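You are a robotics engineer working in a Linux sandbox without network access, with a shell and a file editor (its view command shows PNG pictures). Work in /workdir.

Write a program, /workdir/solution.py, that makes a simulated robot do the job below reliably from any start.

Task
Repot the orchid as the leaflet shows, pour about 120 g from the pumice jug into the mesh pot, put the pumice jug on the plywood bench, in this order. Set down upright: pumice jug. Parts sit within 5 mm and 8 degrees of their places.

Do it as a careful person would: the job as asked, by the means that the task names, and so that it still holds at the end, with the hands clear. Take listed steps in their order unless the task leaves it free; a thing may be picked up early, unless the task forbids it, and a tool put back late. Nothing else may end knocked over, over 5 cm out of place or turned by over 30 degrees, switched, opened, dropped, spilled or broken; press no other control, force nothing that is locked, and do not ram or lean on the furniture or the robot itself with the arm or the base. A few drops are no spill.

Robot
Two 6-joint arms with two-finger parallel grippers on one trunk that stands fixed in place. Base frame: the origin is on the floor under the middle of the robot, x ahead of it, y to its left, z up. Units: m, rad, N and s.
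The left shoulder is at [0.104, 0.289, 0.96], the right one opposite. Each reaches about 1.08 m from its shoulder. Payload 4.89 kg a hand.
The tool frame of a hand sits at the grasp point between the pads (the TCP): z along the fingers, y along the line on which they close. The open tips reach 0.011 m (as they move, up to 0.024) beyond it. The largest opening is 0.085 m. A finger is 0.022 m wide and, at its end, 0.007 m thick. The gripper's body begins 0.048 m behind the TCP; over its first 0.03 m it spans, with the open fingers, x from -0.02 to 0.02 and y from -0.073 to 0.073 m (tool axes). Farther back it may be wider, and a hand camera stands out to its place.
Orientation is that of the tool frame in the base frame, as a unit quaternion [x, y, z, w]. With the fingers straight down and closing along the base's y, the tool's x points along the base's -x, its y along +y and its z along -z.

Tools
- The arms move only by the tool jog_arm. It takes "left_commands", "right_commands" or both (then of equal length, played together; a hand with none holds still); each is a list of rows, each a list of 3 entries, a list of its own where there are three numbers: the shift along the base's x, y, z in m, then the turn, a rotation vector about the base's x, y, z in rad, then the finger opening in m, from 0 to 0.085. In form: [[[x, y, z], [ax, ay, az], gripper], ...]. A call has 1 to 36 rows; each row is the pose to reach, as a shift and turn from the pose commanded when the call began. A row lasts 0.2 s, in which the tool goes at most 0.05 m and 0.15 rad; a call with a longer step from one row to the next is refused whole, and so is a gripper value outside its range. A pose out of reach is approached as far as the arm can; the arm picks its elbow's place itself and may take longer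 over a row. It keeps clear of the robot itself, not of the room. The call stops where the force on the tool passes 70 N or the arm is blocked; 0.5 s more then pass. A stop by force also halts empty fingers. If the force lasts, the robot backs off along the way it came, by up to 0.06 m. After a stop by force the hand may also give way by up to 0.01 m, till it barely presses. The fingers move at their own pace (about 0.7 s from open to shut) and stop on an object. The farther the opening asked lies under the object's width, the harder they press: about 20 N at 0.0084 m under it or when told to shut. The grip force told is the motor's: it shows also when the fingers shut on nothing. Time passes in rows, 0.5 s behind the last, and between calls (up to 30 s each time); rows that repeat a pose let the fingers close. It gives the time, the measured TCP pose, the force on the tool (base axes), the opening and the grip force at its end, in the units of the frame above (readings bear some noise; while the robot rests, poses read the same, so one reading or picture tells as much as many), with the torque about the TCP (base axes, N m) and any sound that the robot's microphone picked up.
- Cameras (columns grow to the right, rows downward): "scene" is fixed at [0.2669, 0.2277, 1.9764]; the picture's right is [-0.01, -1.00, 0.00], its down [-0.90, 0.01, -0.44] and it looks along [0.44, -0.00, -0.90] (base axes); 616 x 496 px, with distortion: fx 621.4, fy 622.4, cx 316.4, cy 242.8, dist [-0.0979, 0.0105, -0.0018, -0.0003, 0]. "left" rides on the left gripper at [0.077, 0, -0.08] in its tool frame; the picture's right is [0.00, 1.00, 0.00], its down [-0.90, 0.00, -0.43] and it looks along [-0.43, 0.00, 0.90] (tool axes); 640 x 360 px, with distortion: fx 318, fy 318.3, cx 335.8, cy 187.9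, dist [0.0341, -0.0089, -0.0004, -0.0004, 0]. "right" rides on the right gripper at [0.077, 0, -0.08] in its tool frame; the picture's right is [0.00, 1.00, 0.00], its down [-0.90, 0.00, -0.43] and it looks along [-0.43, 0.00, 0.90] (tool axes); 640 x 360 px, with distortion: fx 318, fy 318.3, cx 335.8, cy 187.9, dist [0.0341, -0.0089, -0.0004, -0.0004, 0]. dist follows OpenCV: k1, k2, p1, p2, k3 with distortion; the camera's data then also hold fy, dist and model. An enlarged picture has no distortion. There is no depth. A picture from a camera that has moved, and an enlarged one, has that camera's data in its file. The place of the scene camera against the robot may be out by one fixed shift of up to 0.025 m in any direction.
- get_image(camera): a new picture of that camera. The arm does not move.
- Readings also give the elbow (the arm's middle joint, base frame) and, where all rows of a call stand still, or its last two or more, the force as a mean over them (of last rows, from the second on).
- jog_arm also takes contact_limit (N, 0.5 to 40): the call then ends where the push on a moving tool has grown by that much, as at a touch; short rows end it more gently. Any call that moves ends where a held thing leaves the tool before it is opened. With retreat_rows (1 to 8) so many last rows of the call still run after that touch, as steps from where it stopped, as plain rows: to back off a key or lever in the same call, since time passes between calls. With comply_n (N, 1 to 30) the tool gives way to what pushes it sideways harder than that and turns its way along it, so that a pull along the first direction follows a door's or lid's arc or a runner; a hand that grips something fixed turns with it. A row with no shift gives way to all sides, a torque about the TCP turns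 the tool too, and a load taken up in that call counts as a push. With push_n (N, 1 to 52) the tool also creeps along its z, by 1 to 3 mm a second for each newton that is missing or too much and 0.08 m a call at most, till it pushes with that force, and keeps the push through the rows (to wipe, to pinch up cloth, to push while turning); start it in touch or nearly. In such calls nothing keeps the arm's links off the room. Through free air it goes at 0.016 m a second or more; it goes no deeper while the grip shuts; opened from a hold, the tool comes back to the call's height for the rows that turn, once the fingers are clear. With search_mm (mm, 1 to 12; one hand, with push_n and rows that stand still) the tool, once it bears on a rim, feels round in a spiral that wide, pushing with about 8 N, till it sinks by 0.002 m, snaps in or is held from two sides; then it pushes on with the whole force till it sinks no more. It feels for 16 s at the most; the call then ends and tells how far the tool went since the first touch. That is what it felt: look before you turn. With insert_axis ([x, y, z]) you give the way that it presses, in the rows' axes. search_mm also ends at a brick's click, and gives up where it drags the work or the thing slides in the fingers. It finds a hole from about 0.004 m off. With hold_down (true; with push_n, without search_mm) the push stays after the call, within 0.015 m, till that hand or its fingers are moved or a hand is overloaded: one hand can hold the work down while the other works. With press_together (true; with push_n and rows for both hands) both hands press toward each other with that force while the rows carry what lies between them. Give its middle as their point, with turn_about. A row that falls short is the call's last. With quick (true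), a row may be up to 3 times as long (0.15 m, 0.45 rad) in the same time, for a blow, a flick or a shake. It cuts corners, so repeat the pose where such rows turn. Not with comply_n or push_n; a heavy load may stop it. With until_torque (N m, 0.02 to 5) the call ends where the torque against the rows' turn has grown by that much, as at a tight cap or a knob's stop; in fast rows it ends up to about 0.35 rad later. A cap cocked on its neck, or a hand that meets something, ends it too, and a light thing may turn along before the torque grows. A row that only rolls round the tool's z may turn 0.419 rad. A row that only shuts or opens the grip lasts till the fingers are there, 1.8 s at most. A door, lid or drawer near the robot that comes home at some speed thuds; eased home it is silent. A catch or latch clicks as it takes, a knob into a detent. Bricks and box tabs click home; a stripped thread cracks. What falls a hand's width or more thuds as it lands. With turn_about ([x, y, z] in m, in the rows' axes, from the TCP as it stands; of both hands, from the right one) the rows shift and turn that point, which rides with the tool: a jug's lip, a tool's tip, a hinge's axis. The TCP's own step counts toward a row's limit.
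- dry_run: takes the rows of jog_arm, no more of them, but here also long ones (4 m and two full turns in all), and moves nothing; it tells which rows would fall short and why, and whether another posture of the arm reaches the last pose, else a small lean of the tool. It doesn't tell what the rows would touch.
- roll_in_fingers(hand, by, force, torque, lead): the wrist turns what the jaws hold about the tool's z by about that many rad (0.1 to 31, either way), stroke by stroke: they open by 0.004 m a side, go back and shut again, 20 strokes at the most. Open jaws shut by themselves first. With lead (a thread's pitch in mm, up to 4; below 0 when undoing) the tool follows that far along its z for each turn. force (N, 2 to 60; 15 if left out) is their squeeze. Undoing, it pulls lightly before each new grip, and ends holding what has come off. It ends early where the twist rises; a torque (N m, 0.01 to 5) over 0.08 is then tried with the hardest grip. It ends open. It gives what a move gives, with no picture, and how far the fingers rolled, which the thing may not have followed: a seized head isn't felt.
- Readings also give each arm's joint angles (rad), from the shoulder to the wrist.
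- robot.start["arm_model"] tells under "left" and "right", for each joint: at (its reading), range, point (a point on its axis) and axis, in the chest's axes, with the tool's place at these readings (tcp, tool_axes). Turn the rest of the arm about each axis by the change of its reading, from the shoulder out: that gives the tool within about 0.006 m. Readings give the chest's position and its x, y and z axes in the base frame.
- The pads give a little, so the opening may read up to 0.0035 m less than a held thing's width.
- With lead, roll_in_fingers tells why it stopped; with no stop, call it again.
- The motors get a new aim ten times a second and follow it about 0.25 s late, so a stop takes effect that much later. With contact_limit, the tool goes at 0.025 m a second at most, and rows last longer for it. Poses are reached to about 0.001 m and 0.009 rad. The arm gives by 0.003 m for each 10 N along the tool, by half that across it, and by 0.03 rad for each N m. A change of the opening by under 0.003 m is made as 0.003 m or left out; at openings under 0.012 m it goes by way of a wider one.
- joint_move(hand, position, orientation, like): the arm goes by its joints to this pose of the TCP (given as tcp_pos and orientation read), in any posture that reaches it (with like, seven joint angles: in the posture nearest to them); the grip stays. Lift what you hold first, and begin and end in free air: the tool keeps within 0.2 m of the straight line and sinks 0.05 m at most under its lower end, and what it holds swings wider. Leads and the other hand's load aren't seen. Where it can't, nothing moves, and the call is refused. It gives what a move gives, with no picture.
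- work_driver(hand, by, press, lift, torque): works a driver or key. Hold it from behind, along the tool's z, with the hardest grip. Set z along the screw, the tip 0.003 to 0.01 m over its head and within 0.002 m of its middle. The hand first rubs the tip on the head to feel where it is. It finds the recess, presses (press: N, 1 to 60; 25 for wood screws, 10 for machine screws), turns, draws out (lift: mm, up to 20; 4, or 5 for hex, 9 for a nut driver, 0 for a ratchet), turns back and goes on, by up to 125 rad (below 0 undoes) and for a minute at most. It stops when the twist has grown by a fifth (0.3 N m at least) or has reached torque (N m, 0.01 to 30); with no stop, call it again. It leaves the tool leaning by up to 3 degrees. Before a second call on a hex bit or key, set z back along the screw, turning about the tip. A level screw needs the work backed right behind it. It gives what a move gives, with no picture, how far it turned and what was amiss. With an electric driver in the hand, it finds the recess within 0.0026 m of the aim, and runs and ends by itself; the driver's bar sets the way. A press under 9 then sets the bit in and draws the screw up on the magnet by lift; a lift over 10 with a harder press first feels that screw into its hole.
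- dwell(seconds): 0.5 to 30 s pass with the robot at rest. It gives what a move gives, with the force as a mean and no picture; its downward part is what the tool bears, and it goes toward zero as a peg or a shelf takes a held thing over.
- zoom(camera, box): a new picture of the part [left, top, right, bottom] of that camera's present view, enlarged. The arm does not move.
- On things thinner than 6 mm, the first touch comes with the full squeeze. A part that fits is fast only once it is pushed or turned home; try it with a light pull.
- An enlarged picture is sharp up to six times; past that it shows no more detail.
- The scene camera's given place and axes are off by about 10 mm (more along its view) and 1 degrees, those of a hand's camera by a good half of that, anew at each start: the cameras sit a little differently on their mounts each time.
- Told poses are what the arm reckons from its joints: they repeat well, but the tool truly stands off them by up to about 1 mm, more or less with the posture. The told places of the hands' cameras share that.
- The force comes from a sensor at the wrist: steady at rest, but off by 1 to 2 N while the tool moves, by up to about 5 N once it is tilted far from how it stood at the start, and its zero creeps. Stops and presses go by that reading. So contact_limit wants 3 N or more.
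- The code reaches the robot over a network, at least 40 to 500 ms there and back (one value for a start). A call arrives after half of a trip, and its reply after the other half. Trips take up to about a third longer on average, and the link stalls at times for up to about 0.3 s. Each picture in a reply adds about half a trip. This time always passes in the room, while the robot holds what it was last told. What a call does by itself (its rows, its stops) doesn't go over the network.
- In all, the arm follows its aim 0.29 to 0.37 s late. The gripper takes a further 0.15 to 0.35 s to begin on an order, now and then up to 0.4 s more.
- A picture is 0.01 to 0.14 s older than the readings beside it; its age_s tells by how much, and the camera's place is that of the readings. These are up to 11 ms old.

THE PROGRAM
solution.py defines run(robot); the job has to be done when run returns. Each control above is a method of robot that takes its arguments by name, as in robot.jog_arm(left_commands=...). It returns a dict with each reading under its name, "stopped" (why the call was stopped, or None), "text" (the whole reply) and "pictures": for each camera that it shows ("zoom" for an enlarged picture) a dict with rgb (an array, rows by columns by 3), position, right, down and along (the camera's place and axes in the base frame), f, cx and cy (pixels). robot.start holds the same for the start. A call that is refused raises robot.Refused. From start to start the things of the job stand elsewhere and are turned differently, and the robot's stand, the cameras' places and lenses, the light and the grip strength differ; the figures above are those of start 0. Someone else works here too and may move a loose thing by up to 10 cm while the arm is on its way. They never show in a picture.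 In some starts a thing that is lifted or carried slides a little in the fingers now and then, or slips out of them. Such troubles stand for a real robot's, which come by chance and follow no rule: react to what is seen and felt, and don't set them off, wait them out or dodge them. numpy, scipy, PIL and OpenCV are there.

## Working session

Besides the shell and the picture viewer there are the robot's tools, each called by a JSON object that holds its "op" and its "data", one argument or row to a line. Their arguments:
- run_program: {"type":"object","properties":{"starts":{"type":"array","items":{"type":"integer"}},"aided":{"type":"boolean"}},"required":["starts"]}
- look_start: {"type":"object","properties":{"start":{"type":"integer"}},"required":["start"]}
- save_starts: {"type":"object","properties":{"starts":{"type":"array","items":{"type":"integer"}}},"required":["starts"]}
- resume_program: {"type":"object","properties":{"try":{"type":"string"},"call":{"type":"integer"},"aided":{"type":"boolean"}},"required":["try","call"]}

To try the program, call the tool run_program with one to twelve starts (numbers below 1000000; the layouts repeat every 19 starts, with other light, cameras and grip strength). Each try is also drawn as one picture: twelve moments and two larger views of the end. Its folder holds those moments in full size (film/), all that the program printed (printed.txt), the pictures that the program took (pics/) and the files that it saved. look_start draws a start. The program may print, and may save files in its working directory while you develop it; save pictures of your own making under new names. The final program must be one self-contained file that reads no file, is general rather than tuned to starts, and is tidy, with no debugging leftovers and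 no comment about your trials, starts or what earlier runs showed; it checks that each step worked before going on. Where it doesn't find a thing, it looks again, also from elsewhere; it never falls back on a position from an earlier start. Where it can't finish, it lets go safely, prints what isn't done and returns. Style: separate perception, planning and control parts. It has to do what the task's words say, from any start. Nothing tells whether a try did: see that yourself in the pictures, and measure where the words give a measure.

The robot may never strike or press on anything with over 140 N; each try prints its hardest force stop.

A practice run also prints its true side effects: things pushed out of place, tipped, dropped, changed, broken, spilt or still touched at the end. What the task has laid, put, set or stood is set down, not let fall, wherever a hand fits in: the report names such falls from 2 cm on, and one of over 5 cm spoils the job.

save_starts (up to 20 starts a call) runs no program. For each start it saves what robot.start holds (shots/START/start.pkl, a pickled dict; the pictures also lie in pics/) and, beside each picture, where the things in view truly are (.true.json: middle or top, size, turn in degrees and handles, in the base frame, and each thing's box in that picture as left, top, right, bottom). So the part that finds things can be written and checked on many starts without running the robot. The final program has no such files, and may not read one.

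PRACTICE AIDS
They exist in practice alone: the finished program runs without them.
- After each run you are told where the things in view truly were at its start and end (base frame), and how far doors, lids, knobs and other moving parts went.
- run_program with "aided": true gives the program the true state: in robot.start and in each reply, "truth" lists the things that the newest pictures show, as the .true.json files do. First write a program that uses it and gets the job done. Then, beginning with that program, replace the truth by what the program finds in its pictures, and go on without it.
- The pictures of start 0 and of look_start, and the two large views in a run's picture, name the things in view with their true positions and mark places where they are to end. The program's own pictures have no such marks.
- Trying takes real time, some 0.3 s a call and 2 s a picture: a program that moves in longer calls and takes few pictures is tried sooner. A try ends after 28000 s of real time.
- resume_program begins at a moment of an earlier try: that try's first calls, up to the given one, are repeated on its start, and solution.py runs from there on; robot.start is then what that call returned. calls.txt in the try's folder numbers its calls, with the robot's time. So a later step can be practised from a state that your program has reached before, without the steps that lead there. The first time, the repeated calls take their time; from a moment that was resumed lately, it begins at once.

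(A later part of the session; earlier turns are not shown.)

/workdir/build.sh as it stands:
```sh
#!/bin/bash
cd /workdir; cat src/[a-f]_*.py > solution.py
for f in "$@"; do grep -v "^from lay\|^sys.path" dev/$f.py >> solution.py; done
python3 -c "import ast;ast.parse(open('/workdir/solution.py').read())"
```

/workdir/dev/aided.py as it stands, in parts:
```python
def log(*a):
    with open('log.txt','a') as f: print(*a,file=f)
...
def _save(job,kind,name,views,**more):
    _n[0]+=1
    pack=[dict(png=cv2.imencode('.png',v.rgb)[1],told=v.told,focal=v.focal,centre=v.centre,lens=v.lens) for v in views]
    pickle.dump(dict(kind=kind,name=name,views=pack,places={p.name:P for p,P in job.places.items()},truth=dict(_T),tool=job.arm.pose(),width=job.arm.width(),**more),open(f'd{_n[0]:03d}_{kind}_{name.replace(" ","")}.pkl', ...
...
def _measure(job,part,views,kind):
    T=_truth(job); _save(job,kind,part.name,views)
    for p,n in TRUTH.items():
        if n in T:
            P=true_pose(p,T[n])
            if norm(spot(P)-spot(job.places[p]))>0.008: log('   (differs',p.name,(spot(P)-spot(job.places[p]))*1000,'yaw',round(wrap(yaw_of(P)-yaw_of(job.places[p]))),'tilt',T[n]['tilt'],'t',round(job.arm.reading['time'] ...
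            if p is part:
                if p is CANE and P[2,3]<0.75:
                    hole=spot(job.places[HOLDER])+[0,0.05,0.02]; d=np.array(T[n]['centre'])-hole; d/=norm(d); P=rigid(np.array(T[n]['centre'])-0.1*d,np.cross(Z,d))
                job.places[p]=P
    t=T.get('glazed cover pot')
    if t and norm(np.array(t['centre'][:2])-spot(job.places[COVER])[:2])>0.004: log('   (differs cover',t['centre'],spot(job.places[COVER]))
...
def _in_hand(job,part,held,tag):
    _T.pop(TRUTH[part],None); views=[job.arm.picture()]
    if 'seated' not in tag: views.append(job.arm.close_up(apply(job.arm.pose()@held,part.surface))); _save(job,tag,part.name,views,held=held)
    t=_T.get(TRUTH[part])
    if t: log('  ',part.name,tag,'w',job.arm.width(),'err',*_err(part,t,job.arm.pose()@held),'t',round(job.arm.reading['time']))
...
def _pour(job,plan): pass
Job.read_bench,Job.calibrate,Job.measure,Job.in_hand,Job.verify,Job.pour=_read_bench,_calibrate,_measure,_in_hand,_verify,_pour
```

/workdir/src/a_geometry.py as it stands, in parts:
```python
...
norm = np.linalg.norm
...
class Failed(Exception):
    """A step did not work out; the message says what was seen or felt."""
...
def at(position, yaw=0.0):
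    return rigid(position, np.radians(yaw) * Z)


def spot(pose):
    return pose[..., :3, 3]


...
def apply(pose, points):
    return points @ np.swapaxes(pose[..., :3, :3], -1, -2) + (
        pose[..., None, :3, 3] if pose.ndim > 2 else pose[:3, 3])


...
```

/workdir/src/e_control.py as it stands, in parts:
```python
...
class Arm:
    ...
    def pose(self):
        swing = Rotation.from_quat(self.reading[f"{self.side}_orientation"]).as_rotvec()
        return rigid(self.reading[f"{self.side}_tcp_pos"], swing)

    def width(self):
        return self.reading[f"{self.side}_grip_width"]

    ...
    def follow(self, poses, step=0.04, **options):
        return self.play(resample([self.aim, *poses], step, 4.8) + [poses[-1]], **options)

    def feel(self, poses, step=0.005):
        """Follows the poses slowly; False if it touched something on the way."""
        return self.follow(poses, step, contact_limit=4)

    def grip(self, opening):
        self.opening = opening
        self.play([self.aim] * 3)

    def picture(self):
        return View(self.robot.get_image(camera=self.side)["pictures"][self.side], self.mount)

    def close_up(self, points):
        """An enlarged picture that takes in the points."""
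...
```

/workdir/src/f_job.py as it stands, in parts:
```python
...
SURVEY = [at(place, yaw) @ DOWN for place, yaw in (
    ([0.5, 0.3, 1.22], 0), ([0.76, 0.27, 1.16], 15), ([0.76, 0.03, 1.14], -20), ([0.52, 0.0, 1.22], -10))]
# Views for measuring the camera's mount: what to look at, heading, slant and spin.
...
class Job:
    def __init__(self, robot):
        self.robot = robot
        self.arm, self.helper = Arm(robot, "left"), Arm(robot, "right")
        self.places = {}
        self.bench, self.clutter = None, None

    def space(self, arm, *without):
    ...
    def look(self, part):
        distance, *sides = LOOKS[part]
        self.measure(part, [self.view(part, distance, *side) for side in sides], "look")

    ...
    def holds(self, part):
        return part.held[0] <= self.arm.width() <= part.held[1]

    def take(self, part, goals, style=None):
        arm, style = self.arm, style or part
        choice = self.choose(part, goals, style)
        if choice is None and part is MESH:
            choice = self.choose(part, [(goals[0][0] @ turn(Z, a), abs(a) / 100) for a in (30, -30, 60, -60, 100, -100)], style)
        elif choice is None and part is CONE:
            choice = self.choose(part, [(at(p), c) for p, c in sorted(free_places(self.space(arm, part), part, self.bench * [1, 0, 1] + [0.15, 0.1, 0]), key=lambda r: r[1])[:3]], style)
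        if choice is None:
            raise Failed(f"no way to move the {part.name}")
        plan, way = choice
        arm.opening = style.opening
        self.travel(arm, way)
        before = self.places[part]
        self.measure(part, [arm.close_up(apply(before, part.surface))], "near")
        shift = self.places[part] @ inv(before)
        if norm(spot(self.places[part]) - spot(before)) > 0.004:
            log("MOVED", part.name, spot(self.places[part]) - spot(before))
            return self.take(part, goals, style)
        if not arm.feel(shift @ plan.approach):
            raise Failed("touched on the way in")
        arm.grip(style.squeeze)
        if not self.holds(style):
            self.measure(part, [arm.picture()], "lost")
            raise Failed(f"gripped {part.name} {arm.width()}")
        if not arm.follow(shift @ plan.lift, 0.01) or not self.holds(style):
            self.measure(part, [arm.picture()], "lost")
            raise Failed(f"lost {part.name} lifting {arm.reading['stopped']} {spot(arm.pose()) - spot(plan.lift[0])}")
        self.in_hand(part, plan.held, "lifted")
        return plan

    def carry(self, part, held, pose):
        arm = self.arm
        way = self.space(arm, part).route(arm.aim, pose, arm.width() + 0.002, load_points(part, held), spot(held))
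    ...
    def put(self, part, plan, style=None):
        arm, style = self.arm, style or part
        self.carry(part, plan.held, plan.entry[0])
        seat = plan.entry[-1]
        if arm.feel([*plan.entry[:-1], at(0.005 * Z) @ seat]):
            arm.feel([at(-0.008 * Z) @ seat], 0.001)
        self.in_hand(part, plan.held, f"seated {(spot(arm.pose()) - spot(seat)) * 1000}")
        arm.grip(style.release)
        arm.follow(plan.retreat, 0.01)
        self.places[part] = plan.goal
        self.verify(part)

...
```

View /workdir/pics/t1.png

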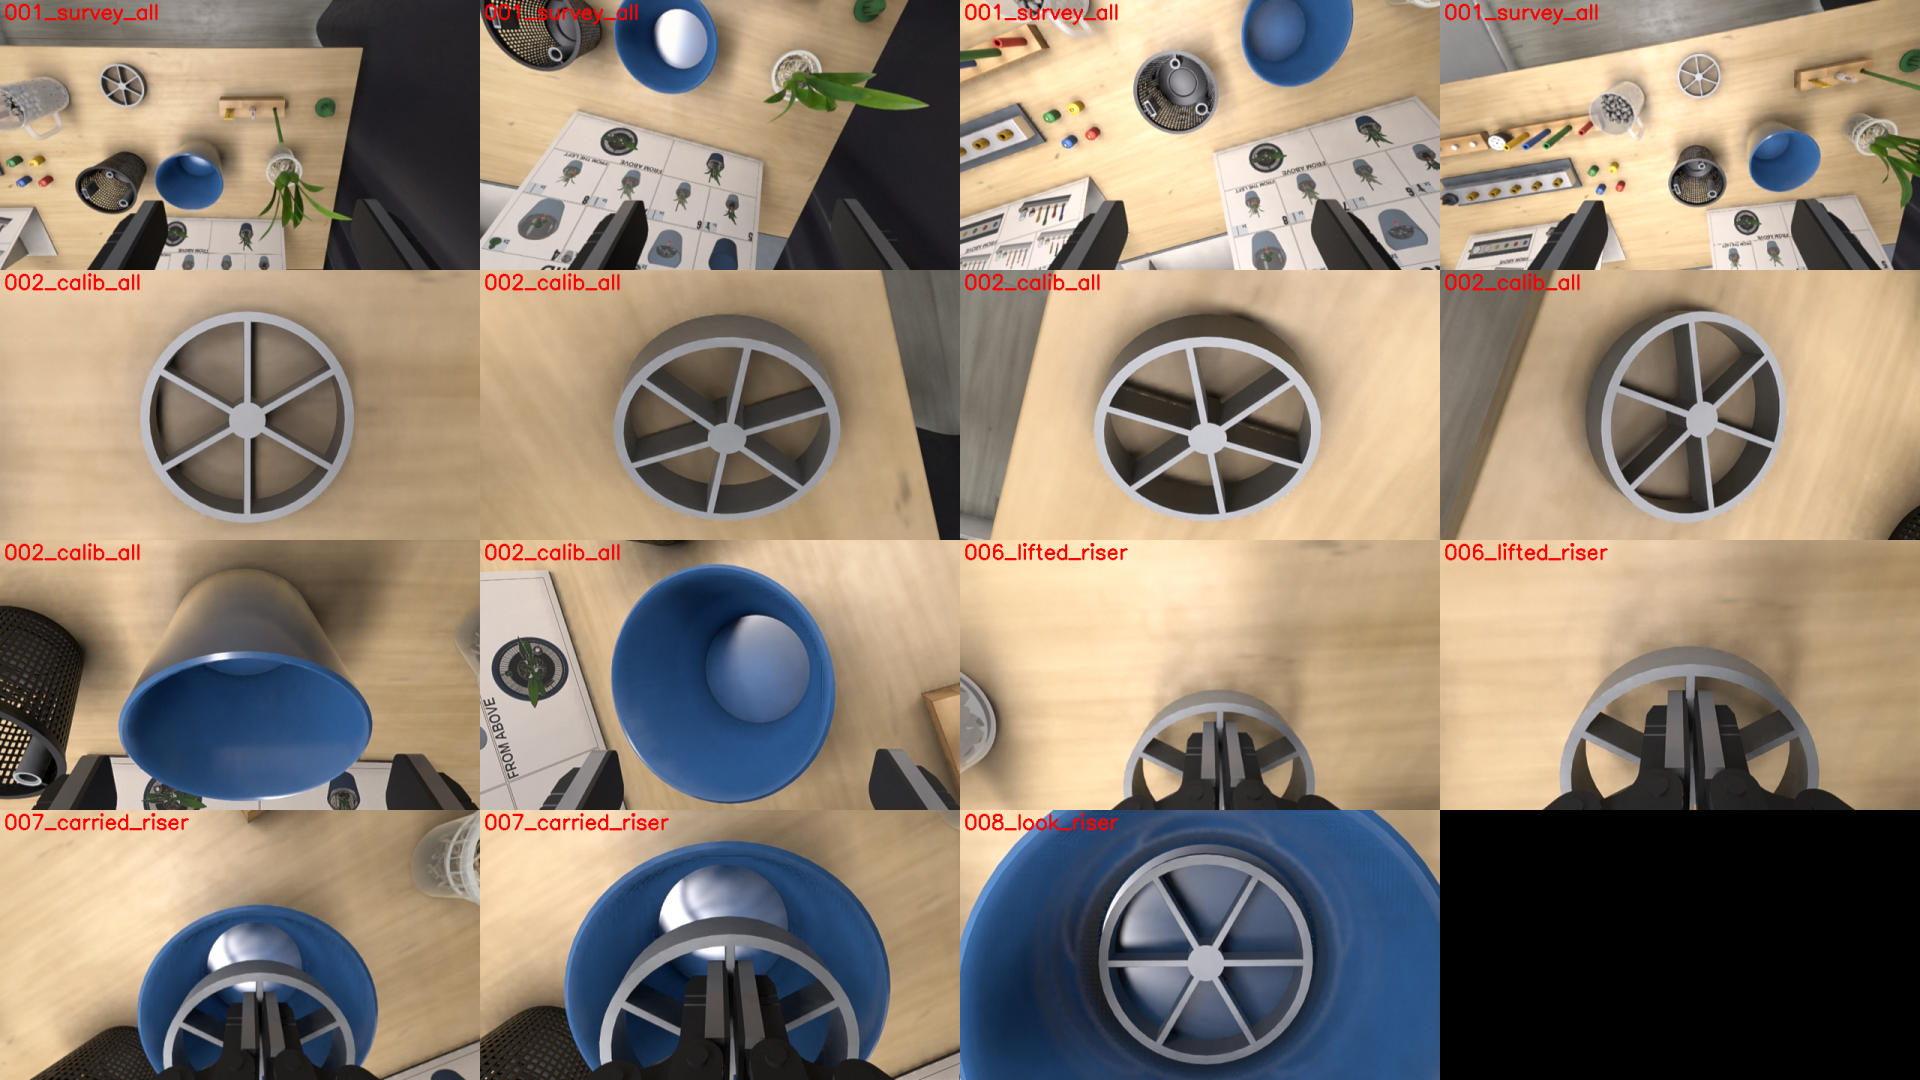

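View /workdir/pics/t2.png

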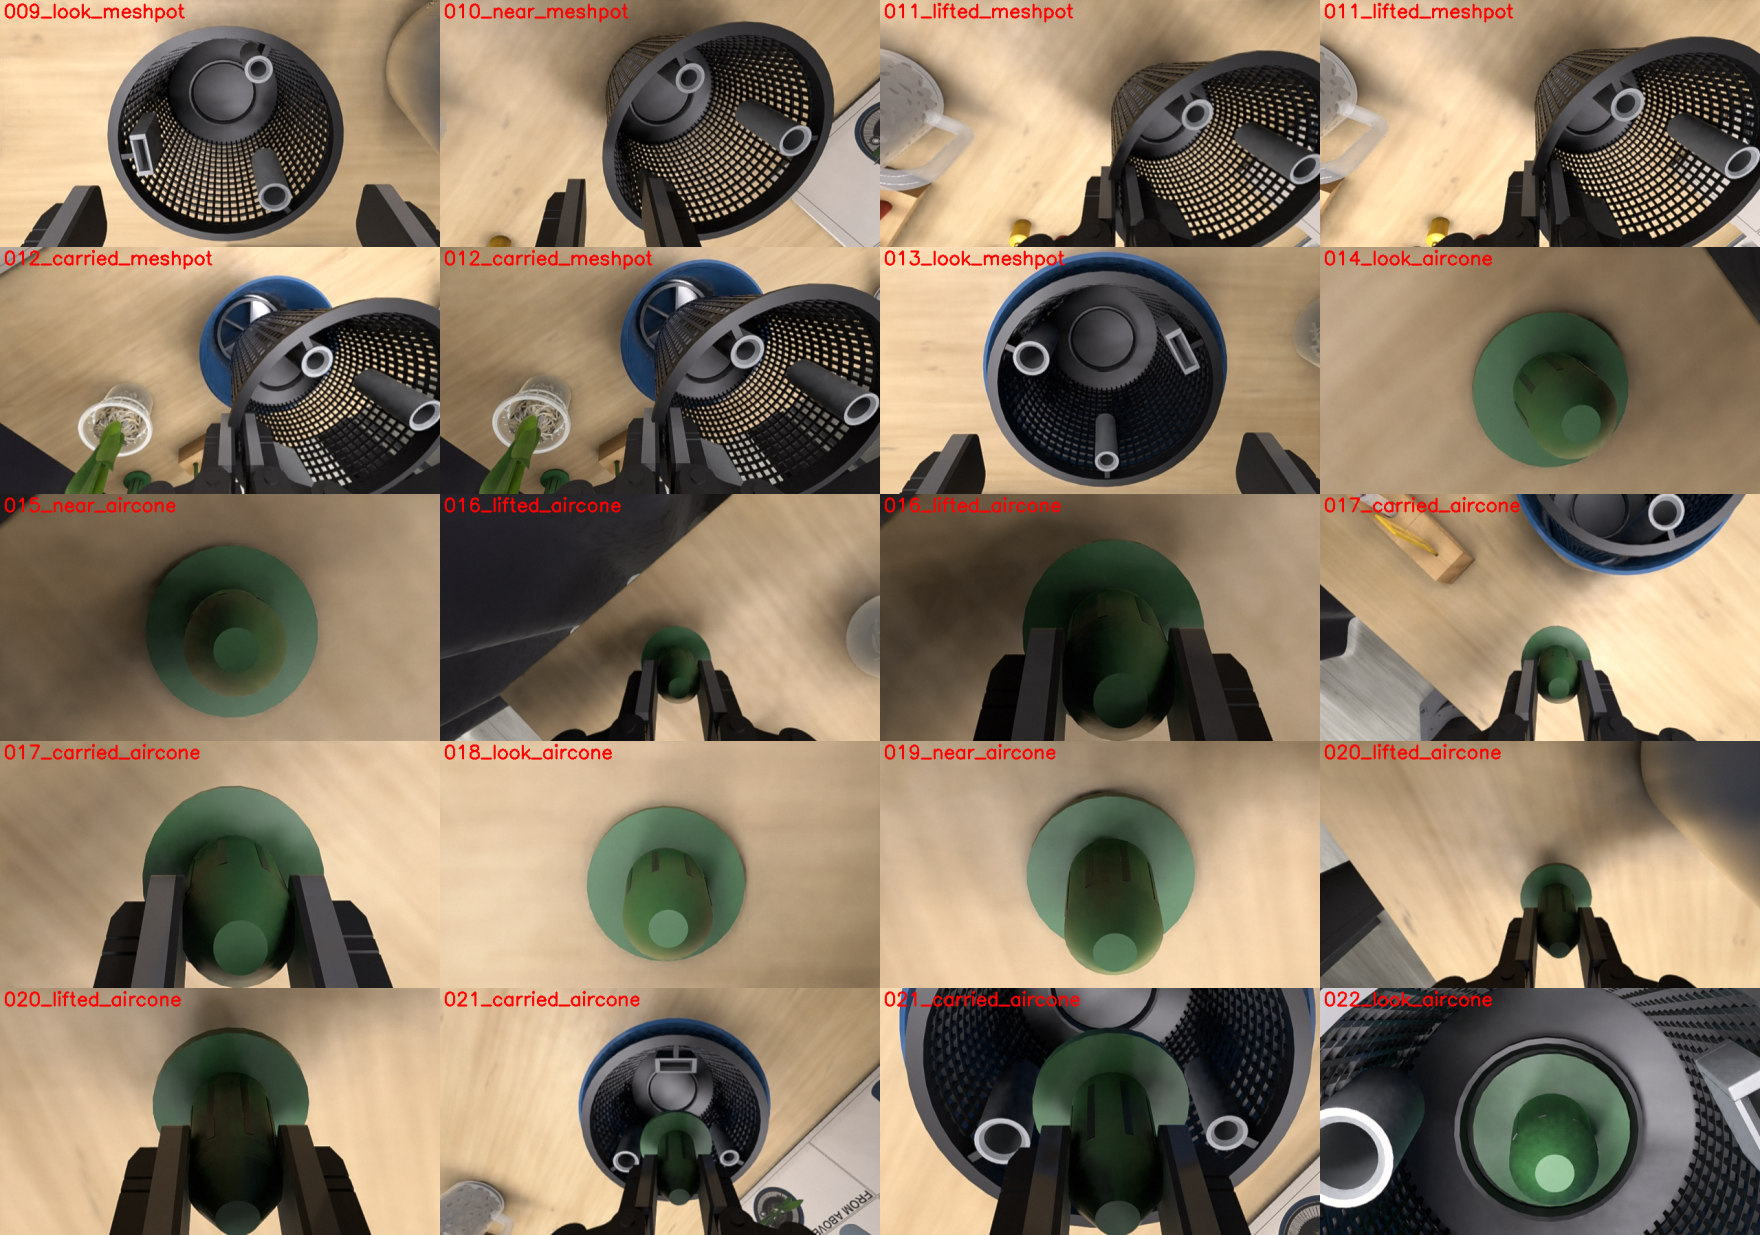

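View /workdir/pics/t3.png

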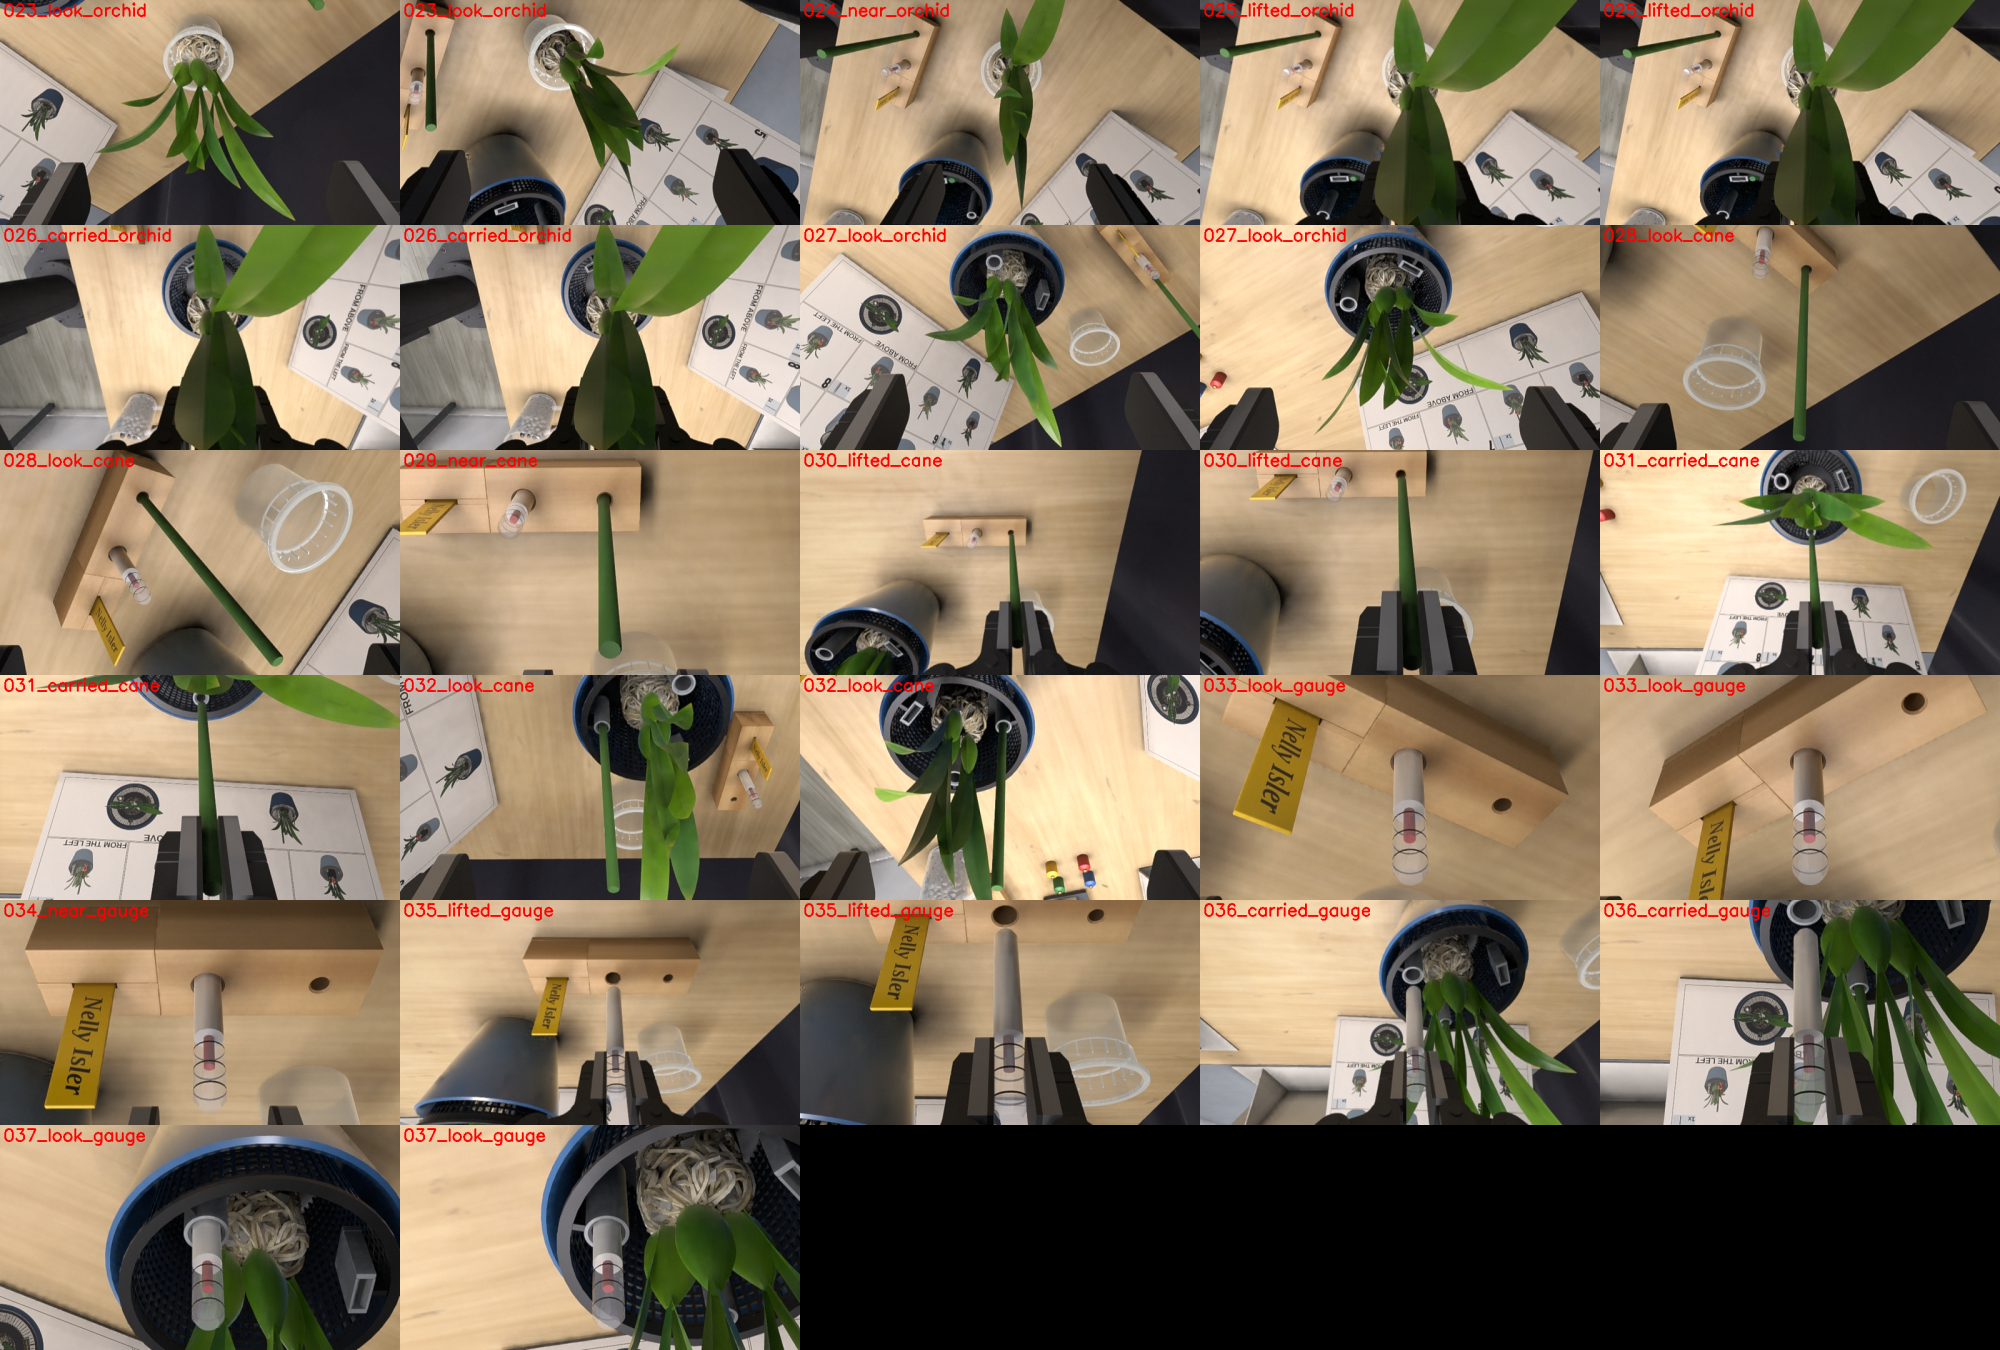

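View /workdir/pics/t4.png

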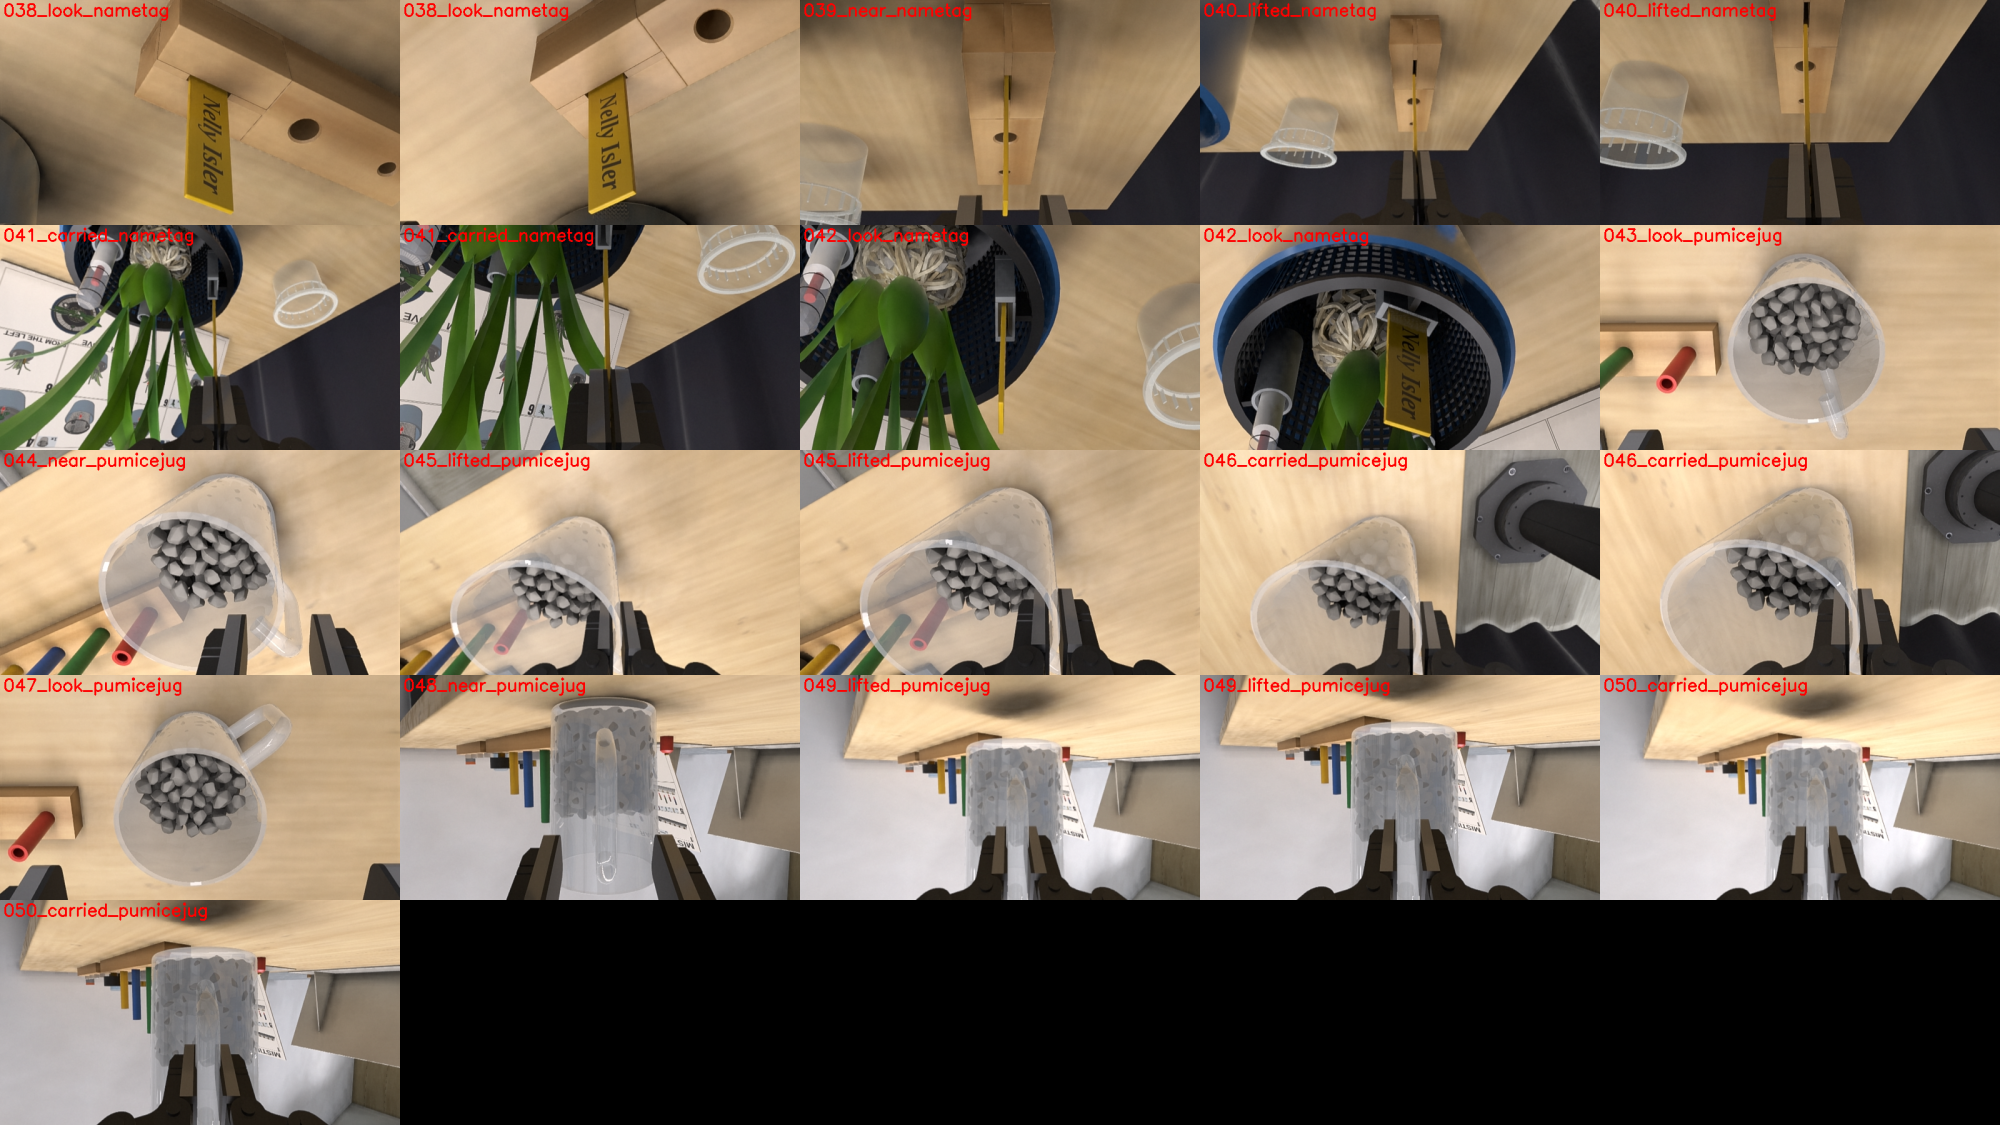

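```bash
cd /workdir; python3 - <<'E'
import re
s=open('src/f_job.py').read()
s=s.replace("""    ([0.5, 0.3, 1.22], 0), ([0.76, 0.27, 1.16], 15), ([0.76, 0.03, 1.14], -20), ([0.52, 0.0, 1.22], -10))]""",
"""    ([0.5, 0.33, 1.22], 0), ([0.7, 0.4, 1.2], -85), ([0.52, 0.0, 1.22], -10), ([0.7, -0.03, 1.2], 80))]""")
s=s.replace("""        if not arm.feel(shift @ plan.approach):
            raise Failed("touched on the way in")
        arm.grip(style.squeeze)
        if not self.holds(style):
            self.measure(part, [arm.picture()], "lost")
            raise Failed(f"gripped {part.name} {arm.width()}")
        if not arm.follow(shift @ plan.lift, 0.01) or not self.holds(style):
            self.measure(part, [arm.picture()], "lost")
            raise Failed(f"lost {part.name} lifting {arm.reading['stopped']} {spot(arm.pose()) - spot(plan.lift[0])}")
""","""        before = self.places[part]
        ok = arm.feel(shift @ plan.approach)
        self.measure(part, [arm.close_up(apply(before, part.surface))], "around")
        if not ok or norm(spot(self.places[part]) - spot(before)) > 0.003:
            log("RETRY approach", part.name, ok, spot(self.places[part]) - spot(before), spot(arm.pose()) - spot(plan.approach[-1]))
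            arm.follow([plan.approach[0]], 0.01)
            self.look(part)
            return self.take(part, goals, style)
        arm.grip(style.squeeze)
        if not self.holds(style) or not arm.follow(shift @ plan.lift, 0.01) or not self.holds(style):
            self.measure(part, [arm.picture()], "lost")
            log("RETRY lost", part.name, arm.width(), arm.reading['stopped'], spot(arm.pose()) - spot(plan.lift[0]))
            self.tries += 1
            if self.tries > 3:
                raise Failed("lost")
            arm.grip(style.opening)
            arm.follow([at(0.06 * Z) @ arm.aim], 0.01)
            self.look(part)
            return self.take(part, goals, style)
""")
s=s.replace("        self.places = {}\n","        self.places = {}\n        self.tries = 0\n")
s=s.replace("""        seat = plan.entry[-1]
        if arm.feel([*plan.entry[:-1]""","""        seat = plan.entry[-1]
        if not self.holds(style):
            log("DROPPED", part.name, arm.width())
            self.measure(part, [arm.picture()], "lost")
            return
        if arm.feel([*plan.entry[:-1]""")
s=s.replace("""            log("MOVED", part.name, spot(self.places[part]) - spot(before))
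""","""            log("MOVED", part.name, spot(self.places[part]) - spot(before))
            self.look(part)
""")
open('src/f_job.py','w').write(s)
s=open('dev/aided.py').read()
s=s.replace("views=[job.arm.picture()]\n    if 'seated' not in tag: views.append(job.arm.close_up(apply(job.arm.pose()@held,part.surface))); _save(job,tag,part.name,views,held=held)",
"views=[job.arm.picture()]\n    if 'seated' not in tag: views.append(job.arm.close_up(apply(job.arm.pose()@held,part.surface))); _save(job,tag,part.name,views,held=held)")
s=s.replace("'tilt',T[n]['tilt'],'t',round","'tilt',T[n]['tilt'],'t',round")
s=s.replace("Job.read_bench,Job.calibrate","""_run=Job.run
def _r(job):
    try: _run(job)
    except Failed as f: log('FAILED',f)
Job.run=_r
Job.read_bench,Job.calibrate""")
open('dev/aided.py','w').write(s)
E
./build.sh world0 aided; du -sh runs; df -h /workdir | tail -1
```

```text
926M	runs
/dev/vda        252G  2.4G   79G   3% /
```

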